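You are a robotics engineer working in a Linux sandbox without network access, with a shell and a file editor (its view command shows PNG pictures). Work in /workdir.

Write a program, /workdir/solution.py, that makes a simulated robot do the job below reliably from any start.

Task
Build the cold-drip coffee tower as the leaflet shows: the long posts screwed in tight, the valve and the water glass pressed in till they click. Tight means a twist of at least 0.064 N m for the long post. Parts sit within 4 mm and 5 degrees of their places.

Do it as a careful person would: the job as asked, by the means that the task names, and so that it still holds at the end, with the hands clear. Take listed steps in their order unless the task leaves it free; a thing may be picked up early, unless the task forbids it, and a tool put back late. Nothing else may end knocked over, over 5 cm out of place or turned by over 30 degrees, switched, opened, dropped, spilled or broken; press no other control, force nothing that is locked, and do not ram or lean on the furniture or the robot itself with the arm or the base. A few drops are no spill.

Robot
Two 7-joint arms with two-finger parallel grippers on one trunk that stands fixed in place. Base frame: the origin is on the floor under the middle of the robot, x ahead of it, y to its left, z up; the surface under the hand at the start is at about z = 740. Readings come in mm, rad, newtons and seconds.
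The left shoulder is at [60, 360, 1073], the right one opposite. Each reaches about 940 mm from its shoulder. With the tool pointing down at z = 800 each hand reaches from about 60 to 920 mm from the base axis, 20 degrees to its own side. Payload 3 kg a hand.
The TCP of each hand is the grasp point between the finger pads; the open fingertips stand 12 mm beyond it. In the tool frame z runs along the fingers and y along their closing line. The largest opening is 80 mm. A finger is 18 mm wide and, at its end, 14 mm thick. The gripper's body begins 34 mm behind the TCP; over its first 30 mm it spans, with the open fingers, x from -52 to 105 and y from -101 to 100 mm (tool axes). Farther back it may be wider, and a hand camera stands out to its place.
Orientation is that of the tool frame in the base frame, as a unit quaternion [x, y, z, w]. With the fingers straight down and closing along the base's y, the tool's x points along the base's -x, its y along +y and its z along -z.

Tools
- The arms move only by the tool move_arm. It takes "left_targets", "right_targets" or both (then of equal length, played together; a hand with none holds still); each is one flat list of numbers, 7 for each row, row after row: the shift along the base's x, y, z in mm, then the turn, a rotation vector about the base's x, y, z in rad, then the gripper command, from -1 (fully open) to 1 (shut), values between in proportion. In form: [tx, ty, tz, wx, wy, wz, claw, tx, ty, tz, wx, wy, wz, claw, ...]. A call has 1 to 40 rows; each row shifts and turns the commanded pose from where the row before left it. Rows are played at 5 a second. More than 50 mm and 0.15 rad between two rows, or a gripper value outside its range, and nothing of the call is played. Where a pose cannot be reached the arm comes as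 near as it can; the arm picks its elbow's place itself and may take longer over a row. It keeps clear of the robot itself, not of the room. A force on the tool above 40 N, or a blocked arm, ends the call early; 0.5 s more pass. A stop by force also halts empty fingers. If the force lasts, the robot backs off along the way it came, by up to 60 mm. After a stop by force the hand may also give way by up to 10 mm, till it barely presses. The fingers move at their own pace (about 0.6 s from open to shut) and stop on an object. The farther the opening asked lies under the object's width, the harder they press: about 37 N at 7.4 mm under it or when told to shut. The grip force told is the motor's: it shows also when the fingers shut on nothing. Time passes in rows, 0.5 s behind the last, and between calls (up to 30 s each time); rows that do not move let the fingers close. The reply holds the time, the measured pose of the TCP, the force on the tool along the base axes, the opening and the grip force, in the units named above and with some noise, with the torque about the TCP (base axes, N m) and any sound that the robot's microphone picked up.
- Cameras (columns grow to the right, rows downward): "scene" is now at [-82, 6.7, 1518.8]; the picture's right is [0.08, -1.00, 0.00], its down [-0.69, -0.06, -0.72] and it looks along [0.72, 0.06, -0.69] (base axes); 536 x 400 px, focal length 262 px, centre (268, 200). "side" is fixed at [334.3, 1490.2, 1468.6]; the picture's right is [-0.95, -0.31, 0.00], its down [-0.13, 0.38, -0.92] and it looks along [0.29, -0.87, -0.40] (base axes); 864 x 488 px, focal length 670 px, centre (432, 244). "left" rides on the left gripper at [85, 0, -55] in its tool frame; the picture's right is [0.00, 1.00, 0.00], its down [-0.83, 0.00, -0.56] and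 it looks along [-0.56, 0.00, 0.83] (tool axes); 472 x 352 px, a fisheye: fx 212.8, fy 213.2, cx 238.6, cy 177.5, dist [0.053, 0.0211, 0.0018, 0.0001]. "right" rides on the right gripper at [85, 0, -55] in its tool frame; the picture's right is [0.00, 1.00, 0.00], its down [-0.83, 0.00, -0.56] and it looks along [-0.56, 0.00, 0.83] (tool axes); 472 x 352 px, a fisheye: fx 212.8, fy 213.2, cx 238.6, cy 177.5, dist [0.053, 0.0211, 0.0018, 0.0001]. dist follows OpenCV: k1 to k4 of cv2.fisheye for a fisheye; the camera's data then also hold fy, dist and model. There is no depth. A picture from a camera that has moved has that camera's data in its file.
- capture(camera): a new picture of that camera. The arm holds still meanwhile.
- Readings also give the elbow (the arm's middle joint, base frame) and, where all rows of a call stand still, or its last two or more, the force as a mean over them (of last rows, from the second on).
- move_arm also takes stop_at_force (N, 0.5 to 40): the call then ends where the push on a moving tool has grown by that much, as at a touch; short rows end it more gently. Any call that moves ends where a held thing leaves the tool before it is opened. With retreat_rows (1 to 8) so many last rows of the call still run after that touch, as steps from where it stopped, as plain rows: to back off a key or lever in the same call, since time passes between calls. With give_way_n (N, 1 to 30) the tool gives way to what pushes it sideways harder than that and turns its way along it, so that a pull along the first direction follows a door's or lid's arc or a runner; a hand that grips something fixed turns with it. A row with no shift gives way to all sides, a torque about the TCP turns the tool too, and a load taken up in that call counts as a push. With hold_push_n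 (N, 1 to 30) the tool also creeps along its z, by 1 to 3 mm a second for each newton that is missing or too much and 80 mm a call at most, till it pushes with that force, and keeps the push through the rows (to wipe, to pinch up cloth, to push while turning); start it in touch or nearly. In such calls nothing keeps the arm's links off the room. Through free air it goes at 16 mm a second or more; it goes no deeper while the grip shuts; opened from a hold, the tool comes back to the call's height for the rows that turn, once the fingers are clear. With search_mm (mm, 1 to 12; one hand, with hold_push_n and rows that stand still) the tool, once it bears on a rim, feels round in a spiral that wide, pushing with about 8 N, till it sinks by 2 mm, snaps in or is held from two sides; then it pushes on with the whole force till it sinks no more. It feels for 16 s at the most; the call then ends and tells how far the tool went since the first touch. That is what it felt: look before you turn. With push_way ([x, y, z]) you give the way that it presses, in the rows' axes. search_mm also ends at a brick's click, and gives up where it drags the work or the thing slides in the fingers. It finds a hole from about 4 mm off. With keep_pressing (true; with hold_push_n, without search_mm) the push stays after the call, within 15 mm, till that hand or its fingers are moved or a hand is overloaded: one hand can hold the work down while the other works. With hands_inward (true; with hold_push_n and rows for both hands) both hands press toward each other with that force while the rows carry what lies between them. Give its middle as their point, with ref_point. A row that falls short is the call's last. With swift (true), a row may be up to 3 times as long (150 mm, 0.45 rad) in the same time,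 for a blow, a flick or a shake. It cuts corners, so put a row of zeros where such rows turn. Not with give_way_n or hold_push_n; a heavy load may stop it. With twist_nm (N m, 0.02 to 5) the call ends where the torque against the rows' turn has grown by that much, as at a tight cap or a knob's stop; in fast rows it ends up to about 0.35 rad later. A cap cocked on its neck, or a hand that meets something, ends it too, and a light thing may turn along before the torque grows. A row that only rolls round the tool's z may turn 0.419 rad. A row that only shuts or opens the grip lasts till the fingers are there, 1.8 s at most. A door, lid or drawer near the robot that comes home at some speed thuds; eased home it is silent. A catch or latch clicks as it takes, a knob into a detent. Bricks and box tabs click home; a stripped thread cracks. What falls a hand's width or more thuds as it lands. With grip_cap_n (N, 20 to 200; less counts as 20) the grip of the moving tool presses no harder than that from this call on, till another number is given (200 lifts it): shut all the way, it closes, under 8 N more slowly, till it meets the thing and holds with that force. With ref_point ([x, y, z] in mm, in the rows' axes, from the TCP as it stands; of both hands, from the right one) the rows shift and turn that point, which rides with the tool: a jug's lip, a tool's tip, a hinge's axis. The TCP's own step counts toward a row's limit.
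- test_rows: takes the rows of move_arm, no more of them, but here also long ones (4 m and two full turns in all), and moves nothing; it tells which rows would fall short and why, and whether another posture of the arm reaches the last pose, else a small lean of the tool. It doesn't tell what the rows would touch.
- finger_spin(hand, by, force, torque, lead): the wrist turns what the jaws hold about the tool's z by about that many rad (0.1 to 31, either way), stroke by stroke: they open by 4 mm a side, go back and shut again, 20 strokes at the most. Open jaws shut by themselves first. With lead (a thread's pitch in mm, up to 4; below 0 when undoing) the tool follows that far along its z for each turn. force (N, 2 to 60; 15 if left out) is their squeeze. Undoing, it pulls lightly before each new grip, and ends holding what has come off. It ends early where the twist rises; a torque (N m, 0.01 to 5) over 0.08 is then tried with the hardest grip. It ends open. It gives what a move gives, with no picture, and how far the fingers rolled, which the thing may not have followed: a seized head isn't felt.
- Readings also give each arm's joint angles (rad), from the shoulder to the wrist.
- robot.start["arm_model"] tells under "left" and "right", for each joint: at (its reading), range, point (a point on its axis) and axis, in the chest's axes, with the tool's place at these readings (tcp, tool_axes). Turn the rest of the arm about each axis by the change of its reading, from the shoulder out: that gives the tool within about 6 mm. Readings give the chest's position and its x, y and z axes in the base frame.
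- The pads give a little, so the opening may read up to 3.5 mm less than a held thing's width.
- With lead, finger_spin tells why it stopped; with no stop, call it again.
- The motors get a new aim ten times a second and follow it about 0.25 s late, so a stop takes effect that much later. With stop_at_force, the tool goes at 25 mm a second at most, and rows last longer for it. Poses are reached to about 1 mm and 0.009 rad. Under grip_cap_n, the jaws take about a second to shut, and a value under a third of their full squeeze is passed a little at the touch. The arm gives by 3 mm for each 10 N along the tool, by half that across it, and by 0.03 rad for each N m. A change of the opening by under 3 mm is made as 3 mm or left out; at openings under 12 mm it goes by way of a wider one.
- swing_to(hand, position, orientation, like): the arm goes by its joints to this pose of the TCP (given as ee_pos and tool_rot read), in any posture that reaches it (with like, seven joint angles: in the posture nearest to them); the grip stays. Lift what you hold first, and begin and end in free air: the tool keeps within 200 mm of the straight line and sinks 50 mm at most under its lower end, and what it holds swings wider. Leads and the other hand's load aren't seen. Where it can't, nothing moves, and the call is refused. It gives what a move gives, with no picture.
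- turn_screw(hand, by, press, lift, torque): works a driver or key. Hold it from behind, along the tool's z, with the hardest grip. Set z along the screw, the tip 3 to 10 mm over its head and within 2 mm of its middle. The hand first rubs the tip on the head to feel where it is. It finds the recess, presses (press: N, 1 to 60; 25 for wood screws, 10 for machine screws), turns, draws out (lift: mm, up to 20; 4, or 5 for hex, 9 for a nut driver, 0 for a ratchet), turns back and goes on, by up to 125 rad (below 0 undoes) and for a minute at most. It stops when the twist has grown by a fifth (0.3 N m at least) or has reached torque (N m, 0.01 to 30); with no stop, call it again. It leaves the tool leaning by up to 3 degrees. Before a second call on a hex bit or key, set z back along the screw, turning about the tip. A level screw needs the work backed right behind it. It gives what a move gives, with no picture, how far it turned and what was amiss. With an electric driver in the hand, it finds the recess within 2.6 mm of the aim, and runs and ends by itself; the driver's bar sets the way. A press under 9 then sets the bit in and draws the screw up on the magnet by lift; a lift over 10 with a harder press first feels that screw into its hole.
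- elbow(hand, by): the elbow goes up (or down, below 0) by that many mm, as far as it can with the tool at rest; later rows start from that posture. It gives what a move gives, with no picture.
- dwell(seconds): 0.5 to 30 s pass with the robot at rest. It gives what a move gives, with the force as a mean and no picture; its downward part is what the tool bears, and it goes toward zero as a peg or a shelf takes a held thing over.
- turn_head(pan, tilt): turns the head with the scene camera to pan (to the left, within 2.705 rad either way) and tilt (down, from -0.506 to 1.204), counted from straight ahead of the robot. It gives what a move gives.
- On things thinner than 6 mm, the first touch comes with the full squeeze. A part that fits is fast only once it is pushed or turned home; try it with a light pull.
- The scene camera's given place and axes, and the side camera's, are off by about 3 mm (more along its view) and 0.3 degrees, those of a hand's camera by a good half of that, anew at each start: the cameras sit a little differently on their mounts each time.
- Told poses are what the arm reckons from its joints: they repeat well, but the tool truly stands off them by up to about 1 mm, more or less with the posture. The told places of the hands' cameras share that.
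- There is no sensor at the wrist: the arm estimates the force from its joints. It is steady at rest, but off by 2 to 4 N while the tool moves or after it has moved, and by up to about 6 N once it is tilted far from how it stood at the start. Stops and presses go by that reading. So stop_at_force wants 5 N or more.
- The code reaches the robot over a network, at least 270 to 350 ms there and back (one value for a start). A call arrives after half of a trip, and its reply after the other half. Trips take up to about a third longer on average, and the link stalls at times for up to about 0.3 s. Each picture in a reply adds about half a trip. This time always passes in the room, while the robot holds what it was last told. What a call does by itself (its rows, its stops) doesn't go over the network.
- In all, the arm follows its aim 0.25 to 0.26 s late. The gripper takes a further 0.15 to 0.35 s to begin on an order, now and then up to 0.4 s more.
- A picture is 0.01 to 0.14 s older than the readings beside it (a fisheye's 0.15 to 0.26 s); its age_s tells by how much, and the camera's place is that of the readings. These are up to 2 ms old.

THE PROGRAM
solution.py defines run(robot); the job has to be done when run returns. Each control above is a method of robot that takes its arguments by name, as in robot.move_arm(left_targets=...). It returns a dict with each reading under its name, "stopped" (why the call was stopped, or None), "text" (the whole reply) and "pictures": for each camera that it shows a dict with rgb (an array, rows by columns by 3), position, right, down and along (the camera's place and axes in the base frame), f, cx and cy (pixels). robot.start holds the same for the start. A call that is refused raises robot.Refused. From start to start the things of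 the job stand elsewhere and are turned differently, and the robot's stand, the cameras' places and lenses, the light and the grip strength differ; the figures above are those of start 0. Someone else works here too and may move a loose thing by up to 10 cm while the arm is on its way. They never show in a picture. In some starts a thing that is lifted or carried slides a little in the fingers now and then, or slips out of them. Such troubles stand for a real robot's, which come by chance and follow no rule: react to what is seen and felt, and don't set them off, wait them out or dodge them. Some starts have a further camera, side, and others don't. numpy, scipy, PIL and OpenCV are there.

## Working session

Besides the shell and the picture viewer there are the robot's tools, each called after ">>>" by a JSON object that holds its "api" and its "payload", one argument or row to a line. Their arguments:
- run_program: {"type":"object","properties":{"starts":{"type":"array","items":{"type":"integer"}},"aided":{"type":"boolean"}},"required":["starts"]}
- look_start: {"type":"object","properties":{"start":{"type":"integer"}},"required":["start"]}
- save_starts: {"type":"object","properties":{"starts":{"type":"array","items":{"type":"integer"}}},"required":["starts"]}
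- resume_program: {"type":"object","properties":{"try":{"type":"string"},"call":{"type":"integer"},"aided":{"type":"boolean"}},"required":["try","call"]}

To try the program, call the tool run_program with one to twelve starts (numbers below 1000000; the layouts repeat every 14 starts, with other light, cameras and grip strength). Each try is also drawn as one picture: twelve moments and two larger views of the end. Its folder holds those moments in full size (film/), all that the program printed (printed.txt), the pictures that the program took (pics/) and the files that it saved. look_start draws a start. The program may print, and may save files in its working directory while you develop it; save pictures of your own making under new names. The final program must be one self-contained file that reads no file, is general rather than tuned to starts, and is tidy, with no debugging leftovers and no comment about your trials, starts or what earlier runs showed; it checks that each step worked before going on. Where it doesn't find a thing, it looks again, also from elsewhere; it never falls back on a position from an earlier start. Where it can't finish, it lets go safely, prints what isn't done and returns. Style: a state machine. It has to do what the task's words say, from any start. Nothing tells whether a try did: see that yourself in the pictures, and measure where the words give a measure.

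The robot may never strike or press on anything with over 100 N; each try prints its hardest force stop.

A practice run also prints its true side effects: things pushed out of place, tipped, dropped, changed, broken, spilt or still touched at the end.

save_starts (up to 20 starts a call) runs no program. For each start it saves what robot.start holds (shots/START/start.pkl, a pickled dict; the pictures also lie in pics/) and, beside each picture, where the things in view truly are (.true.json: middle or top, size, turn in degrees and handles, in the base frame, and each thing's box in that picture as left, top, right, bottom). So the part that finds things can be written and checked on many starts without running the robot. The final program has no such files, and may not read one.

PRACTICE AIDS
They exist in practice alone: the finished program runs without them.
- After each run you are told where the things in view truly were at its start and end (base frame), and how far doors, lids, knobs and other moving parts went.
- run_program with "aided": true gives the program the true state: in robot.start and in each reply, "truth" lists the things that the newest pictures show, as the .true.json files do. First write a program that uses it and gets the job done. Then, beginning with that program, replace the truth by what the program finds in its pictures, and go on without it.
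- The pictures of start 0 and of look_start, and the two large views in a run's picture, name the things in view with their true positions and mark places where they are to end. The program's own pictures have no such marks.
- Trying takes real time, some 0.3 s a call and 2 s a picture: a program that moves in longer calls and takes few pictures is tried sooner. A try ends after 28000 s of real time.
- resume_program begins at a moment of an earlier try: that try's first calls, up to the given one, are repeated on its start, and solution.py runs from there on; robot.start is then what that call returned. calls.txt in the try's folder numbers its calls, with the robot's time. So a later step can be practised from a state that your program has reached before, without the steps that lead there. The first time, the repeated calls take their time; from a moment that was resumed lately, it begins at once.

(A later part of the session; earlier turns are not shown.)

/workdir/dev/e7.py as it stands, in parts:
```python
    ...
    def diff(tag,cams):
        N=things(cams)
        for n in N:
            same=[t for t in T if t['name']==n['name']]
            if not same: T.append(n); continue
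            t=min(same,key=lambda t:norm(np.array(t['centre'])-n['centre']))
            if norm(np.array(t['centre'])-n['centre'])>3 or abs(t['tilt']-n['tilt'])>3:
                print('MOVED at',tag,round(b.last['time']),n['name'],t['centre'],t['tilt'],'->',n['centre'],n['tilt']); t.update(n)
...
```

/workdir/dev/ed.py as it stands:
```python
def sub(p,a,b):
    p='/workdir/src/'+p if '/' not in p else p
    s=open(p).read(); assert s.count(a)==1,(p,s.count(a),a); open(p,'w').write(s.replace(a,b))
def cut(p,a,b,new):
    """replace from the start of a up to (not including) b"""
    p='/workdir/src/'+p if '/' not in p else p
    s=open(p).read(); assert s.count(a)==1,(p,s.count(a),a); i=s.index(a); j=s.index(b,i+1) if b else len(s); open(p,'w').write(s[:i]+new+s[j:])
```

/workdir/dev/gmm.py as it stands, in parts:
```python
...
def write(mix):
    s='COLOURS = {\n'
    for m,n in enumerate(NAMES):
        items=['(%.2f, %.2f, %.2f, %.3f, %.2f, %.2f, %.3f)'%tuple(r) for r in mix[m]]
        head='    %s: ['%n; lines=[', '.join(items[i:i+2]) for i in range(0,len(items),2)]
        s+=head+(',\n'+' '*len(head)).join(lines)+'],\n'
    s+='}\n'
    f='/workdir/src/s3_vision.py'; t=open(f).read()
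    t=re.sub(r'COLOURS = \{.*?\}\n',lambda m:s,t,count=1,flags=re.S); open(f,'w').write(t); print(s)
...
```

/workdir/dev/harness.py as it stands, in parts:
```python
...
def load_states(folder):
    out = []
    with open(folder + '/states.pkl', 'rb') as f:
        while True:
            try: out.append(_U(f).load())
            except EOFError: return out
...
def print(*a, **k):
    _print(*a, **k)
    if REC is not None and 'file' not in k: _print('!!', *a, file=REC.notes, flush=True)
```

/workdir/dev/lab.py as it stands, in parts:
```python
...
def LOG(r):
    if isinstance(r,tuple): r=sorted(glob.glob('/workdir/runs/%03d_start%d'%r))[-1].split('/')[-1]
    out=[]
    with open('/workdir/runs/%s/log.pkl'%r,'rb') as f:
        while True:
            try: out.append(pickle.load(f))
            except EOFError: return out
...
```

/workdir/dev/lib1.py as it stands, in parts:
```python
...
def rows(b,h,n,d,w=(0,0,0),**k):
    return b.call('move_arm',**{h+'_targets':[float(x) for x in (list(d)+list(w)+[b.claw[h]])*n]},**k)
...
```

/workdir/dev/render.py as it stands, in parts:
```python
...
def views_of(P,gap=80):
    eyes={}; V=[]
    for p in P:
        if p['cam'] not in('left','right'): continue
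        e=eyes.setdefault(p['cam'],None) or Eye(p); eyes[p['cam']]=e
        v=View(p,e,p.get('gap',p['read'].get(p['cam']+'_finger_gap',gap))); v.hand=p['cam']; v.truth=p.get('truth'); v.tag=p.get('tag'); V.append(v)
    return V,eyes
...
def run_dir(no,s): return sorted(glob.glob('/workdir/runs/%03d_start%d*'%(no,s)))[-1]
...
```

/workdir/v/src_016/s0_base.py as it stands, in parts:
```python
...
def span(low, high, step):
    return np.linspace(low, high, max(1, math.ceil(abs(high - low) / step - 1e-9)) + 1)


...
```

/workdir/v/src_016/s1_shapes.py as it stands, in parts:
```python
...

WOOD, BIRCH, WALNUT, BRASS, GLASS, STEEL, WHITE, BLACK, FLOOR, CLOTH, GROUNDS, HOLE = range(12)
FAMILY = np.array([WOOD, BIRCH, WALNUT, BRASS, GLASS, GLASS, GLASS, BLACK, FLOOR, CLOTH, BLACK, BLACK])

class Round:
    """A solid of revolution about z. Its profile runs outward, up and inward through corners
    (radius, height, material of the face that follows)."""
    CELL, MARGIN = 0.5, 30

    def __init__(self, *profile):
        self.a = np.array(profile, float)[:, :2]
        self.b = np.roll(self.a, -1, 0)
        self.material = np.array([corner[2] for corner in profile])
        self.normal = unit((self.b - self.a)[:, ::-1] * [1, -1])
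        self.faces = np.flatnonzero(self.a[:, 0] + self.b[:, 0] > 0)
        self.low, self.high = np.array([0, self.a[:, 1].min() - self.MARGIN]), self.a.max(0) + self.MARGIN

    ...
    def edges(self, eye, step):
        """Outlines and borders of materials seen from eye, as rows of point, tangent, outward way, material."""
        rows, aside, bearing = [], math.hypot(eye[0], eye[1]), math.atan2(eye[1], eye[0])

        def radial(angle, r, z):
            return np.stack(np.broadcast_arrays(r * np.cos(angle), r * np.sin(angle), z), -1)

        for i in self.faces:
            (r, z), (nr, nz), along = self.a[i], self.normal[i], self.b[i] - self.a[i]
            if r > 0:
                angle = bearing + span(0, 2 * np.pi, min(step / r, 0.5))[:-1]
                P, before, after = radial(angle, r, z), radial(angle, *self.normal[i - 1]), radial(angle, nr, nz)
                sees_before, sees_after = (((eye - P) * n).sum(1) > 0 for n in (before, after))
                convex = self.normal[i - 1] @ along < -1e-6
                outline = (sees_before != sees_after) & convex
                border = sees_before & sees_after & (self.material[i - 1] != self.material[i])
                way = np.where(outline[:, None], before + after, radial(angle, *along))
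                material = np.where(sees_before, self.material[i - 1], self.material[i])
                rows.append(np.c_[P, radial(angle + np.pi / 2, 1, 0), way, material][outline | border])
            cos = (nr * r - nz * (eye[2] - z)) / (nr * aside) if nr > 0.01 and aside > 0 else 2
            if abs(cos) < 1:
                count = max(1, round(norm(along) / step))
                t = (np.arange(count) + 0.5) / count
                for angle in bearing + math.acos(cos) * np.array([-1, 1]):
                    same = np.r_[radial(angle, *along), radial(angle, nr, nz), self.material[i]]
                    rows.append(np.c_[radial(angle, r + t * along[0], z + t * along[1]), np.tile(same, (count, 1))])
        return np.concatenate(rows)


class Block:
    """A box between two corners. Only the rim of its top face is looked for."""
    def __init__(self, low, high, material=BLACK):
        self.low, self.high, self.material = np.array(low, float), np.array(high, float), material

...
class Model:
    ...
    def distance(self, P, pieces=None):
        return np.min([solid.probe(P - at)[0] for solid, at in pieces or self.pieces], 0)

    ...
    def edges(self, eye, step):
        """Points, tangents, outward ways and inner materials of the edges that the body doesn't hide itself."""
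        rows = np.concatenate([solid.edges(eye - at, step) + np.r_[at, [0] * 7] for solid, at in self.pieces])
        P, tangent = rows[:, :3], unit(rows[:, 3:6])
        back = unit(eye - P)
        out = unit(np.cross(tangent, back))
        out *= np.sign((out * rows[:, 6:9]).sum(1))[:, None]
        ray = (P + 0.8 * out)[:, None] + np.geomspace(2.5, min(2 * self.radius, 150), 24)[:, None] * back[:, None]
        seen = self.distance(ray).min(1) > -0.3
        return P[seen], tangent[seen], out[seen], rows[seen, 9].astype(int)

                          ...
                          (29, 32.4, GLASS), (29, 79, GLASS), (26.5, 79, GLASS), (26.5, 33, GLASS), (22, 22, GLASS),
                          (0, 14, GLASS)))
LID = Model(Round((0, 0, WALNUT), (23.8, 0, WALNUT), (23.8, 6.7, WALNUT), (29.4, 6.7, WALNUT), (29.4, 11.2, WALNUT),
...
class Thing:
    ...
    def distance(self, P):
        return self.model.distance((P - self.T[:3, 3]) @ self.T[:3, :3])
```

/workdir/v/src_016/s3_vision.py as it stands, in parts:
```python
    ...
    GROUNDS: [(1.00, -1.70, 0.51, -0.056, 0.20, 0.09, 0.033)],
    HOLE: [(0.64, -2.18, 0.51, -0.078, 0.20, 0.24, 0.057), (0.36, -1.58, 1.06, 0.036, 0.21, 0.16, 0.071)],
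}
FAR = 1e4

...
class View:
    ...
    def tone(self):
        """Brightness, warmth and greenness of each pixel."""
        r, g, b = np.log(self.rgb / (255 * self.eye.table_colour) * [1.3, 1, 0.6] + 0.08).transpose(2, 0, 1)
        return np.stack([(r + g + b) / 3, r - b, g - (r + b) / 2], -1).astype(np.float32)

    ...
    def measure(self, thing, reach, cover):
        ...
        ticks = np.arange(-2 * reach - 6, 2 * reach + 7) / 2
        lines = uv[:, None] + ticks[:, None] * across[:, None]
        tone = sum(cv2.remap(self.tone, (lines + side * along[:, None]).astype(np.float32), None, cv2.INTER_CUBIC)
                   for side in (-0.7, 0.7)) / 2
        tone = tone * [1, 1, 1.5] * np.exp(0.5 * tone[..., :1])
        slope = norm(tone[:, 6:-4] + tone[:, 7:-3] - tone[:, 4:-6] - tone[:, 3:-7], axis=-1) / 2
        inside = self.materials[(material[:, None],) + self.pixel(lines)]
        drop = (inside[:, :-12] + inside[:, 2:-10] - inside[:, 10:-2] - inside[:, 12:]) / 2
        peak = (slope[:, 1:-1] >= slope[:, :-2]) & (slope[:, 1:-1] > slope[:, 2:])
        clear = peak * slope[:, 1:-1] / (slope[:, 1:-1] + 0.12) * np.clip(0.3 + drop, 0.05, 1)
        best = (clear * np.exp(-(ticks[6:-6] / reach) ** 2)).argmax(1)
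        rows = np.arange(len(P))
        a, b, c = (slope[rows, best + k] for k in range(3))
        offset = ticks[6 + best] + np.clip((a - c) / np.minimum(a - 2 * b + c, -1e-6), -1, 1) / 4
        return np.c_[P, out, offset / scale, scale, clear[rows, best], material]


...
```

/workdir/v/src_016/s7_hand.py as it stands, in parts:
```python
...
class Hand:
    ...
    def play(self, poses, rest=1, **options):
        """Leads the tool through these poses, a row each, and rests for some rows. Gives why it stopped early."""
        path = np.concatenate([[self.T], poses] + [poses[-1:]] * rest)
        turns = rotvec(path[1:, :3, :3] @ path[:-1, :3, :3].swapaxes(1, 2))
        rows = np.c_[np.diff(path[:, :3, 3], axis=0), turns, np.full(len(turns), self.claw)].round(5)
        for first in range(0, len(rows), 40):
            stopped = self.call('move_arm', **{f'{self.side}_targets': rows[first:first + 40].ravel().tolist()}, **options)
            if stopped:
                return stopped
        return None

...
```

```bash
cd /workdir/dev; python3 - <<'E'
from ed import *
sub('s1_shapes.py',"CLOTH, GROUNDS, HOLE = range(12)","CLOTH, GROUNDS, HOLE, INK = range(13)")
sub('s1_shapes.py',"FLOOR, CLOTH, BLACK, BLACK])","FLOOR, CLOTH, BLACK, BLACK, GLASS])")
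sub('s1_shapes.py','''    (radius, height, material of the face that follows)."""''','''    (radius, height, material of the face that follows). `lines` are thin rings drawn round it."""''')
sub('s1_shapes.py','''    def __init__(self, *profile):
        self.a = np.array(profile, float)[:, :2]
''','''    def __init__(self, *profile, lines=()):
        self.a, self.lines = np.array(profile, float)[:, :2], lines
''')
sub('s1_shapes.py','''        return np.concatenate(rows)


class Block:''','''        for r, z in self.lines:
            angle = bearing + span(-1, 1, 2 * step / r) * (aside > 2 * r)
            rows.append(np.c_[radial(angle, r, z), radial(angle + np.pi / 2, 1, 0), np.tile([*Z, INK], (len(angle), 1))])
        return np.concatenate(rows)


class Block:''')
sub('s1_shapes.py','''        ray = (P + 0.8 * out)[:, None] + np.geomspace(2.5, min(2 * self.radius, 150), 24)[:, None] * back[:, None]
        seen = self.distance(ray).min(1) > -0.3
''','''        ticks = np.geomspace(2.5, min(2 * self.radius, 150), 24)
        gaps = self.distance((P + 0.8 * out * (rows[:, 9:] != INK))[:, None] + ticks[:, None] * back[:, None])
        seen = (gaps.min(1) > -0.3) & (gaps[:, 1:] + gaps[:, :-1] > np.diff(ticks) - 1.5).all(1)
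''')
sub('s1_shapes.py',"(0, 14, GLASS)))","(0, 14, GLASS), lines=[(29, z) for z in (40, 50, 60, 70)]))")
sub('s3_vision.py',"""(0.36, -1.58, 1.06, 0.036, 0.21, 0.16, 0.071)],
""","""(0.36, -1.58, 1.06, 0.036, 0.21, 0.16, 0.071)],
    INK: [(1.00, -0.60, -0.10, 0.030, 0.30, 0.20, 0.040)],
""")
sub('s3_vision.py','''        peak = (slope''','''        drawn = material == INK
        slope[drawn], drop[drawn] = np.maximum((tone[:, :-10] + tone[:, 10:] - 2 * tone[:, 5:-5])[drawn] @ [1, 1, 0], 0), 0.5
        peak = (slope''')
E
python3 t11.py
```

```text
8 786 true 0.66 (edges 0.78) moved 2.4 6 [(0.48, 7, 72), (0.38, 16, 100), (0.41, 11, 43)]
8 789 true 0.60 (edges 0.69) moved 2.3 7 [(0.3, 22, 114), (0.51, 4, 36), (0.43, 33, 79)]
8 791 true 0.65 (edges 0.74) moved 3.1 8 [(0.44, 32, 161), (0.4, 19, 136), (0.46, 18, 58)]
8 811 true 0.67 (edges 0.79) moved 1.0 3 [(0.49, 11, 70), (0.53, 4, 11), (0.43, 19, 111)]
8 813 true 0.61 (edges 0.75) moved 1.3 3 [(0.47, 12, 72), (0.46, 6, 24)]
8 815 true 0.66 (edges 0.78) moved 1.3 3 [(0.29, 14, 78), (0.47, 3, 6)]
8 817 true 0.62 (edges 0.78) moved 1.7 3 [(0.43, 15, 73), (0.45, 6, 18), (0.41, 25, 118)]
9 883 true 0.69 (edges 0.78) moved 1.0 0 [(0.48, 9, 133), (0.5, 9, 43), (0.69, 0, 0)]
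9 886 true 0.69 (edges 0.78) moved 1.6 1 [(0.41, 8, 105), (0.42, 25, 140)]
9 888 true 0.63 (edges 0.75) moved 0.6 1 [(0.43, 13, 53), (0.41, 1, 17), (0.4, 20, 158)]
9 890 true 0.61 (edges 0.70) moved 0.3 1 [(0.4, 26, 52), (0.38, 11, 26), (0.4, 19, 77)]
5 63 true 0.51 (edges 0.80) moved 0.5 0 [(0.39, 14, 140), (0.31, 7, 60), (0.4, 18, 96)]
5 65 true 0.58 (edges 0.81) moved 0.0 1 [(0.42, 23, 98), (0.36, 15, 135)]
5 659 true 0.69 (edges 0.78) moved 0.1 0 [(0.52, 6, 60)]
5 661 true 0.66 (edges 0.78) moved 1.0 0 [(0.34, 29, 86), (0.38, 6, 53), (0.38, 3, 59)]
```

View /workdir/v/o.png

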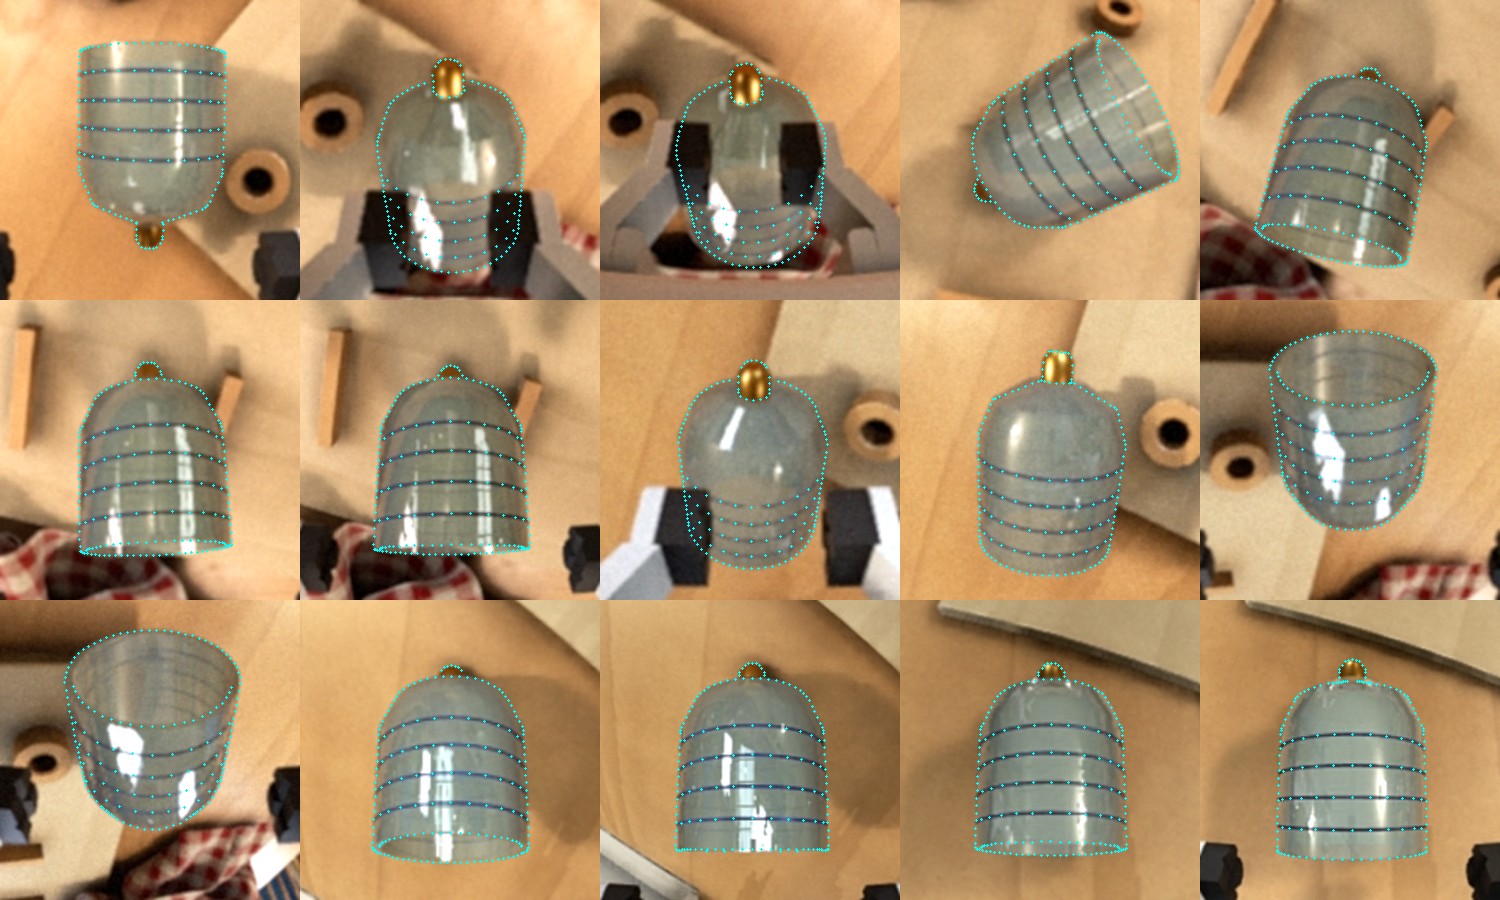

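```bash
cd /workdir/dev; python3 - <<'E'
from render import *
d=[];H=set();S=Counter()
for no,s in [(16,1),(16,5),(16,8),(16,9),(15,1),(15,5),(15,8),(15,9)]:
    log=LOG((no,s))
    for c in range(1,len(log)-1):
        (n,k,r),(n2,k2,r2)=log[c],log[c+1]
        if r.get('heard'): H.add((n,repr(r['heard'])))
        if r.get('stopped'): S[(n,''.join(ch for ch in r['stopped'] if not ch.isdigit()).replace('left hand','').replace('right hand','')[:150])]+=1
        if n==n2=='move_arm' and k==k2 and len(list(k.values())[0])==7:
            h=list(k)[0].split('_')[0]; d.append((r2[h+'_finger_gap']-r[h+'_finger_gap'],list(k.values())[0][6],r2['time']-r['time'],r['time']-log[c-1][2].get('time',r['time']),s,c))
d=np.array(d); print(len(d),np.percentile(np.abs(d[:,0]),[50,90,99,100]),d[:,2].mean(),np.median(d[:,3])); print(d[np.abs(d[:,0])>0.5][:10]); print(H)
for k,v in S.items(): print(v,k)
E
grep -h -B1 -A3 "no room" /workdir/runs/015*/notes.txt | cut -c1-200 | head -12
```

```text
560 [0.  0.  0.  1.6] 1.0608928571428553 1.400000000000034
[[ -1.6   1.    1.    0.    8.  741. ]]
{('move_arm', "'thud'"), ('move_arm', "'snap'")}
106 ('move_arm', "stopped in row  (): the force on the tool changed by as much as was asked; the commanded pose now lies on the row's line, as far along as the tool got")
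179 ('move_arm', 'stopped in row  (): the torque grew by the amount asked; the commanded pose is now the measured one')
3 ('move_arm', 'stopped in row  (): the held thing left the tool; the commanded pose is now the measured one')
5 ('move_arm', 'stopped in row  (): the force on the tool passed its limit at  N (the readings are from after the stop); the commanded pose is now the measured one')
9 ('finger_spin', 'the twist at the wrist rose to the torque asked for')
1 ('finger_spin', 'the arm has no room for the strokes')
strokes: 6
     [148] finger_spin: the arm has no room for the strokes
     spin [5.65 16.19 108.21] [0.5 -0.1 -1.2] sition: [-0.1, 0.1, 1073.0]
chest axes: [[1.0, 0.0, 0.0], [0.0, 1.0, 0.0], [0.0, 0.0, 1.0]]
head pan, tilt: [0.038, 0.754]
--
strokes: 5
stopped: the arm has no room for the strokes
149 620s == check long post 3
     tower 0.16 [1.64 2.03 -0.17] [0.03 0.01 1.16]
     check 0.05 [0.7 0.32 0.04] 0.38
```

```bash
cd /workdir/dev; python3 - <<'E'
from render import *
for no,s in [(16,1),(16,5),(16,8),(16,9),(15,1),(15,5),(15,8),(15,9)]:
    log=LOG((no,s)); st=load_states(run_dir(no,s))
    for c in range(1,len(log)-1):
        n,k,r=log[c]
        if r.get('stopped') and 'limit' in r['stopped']:
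            x=[x for x in st if x[0]<c][-1]; h=list(k)[0].split('_')[0]; rows=np.array(k[h+'_targets']).reshape(-1,7)
            g=[log[j][2][h+'_finger_gap'] for j in range(c) if h+'_finger_gap' in log[j][2]][-1]
            print(no,s,c,x[1],x[2].name,len(rows),rows[:,:3].sum(0),rows[-1,6],'gap',g,'->',r[h+'_finger_gap'],r['stopped'][:20],r[h+'_contact_force'])
E
```

```text
16 5 46 grasp flask 1 [0. 0. 0.] 1.0 gap 62.1 -> 39.0 stopped in row 1 (ri [1.1, 0.1, 0.8]Traceback (most recent call last):
  File "<stdin>", line 3, in <module>
  File "harness", line 44, in load_states
FileNotFoundError: [Errno 2] No such file or directory: '/workdir/runs/015_start1/states.pkl'
```

```bash
cd /workdir/dev; python3 - <<'E'
from render import *
for no,s in [(15,1),(15,5),(15,8),(15,9)]:
    log=LOG((no,s))
    for c in range(1,len(log)-1):
        n,k,r=log[c]
        if r.get('stopped') and 'limit' in r['stopped']:
            h=list(k)[0].split('_')[0]; rows=np.array(k[h+'_targets']).reshape(-1,7)
            g=[log[j][2][h+'_finger_gap'] for j in range(c) if h+'_finger_gap' in log[j][2]][-1]
            print(no,s,c,len(rows),rows[:,:3].sum(0),rows[-1,6],'gap',g,'->',r[h+'_finger_gap'],r['stopped'][:20],r[h+'_contact_force'],r[h+'_ee_pos'])
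E
```

```text
15 5 106 4 [-0.58  1.34 -6.7 ] 1.0 gap 14.4 -> 14.1 stopped in row 3 (le [-0.2, 1.5, 2.1] [662.1, 41.0, 881.0]
15 5 112 14 [ -1.98   1.14 -18.9 ] 1.0 gap 14.1 -> 14.1 stopped in row 4 (le [0.4, 0.9, 1.8] [662.1, 41.8, 880.9]
15 5 116 14 [ -1.88   1.04 -18.9 ] 1.0 gap 14.1 -> 14.1 stopped in row 4 (le [0.5, 1.5, 2.6] [661.9, 41.6, 880.8]
15 5 120 14 [ -1.78   0.64 -19.1 ] 1.0 gap 14.1 -> 14.4 stopped in row 5 (le [-0.8, 1.7, 2.9] [661.7, 42.1, 880.3]
```

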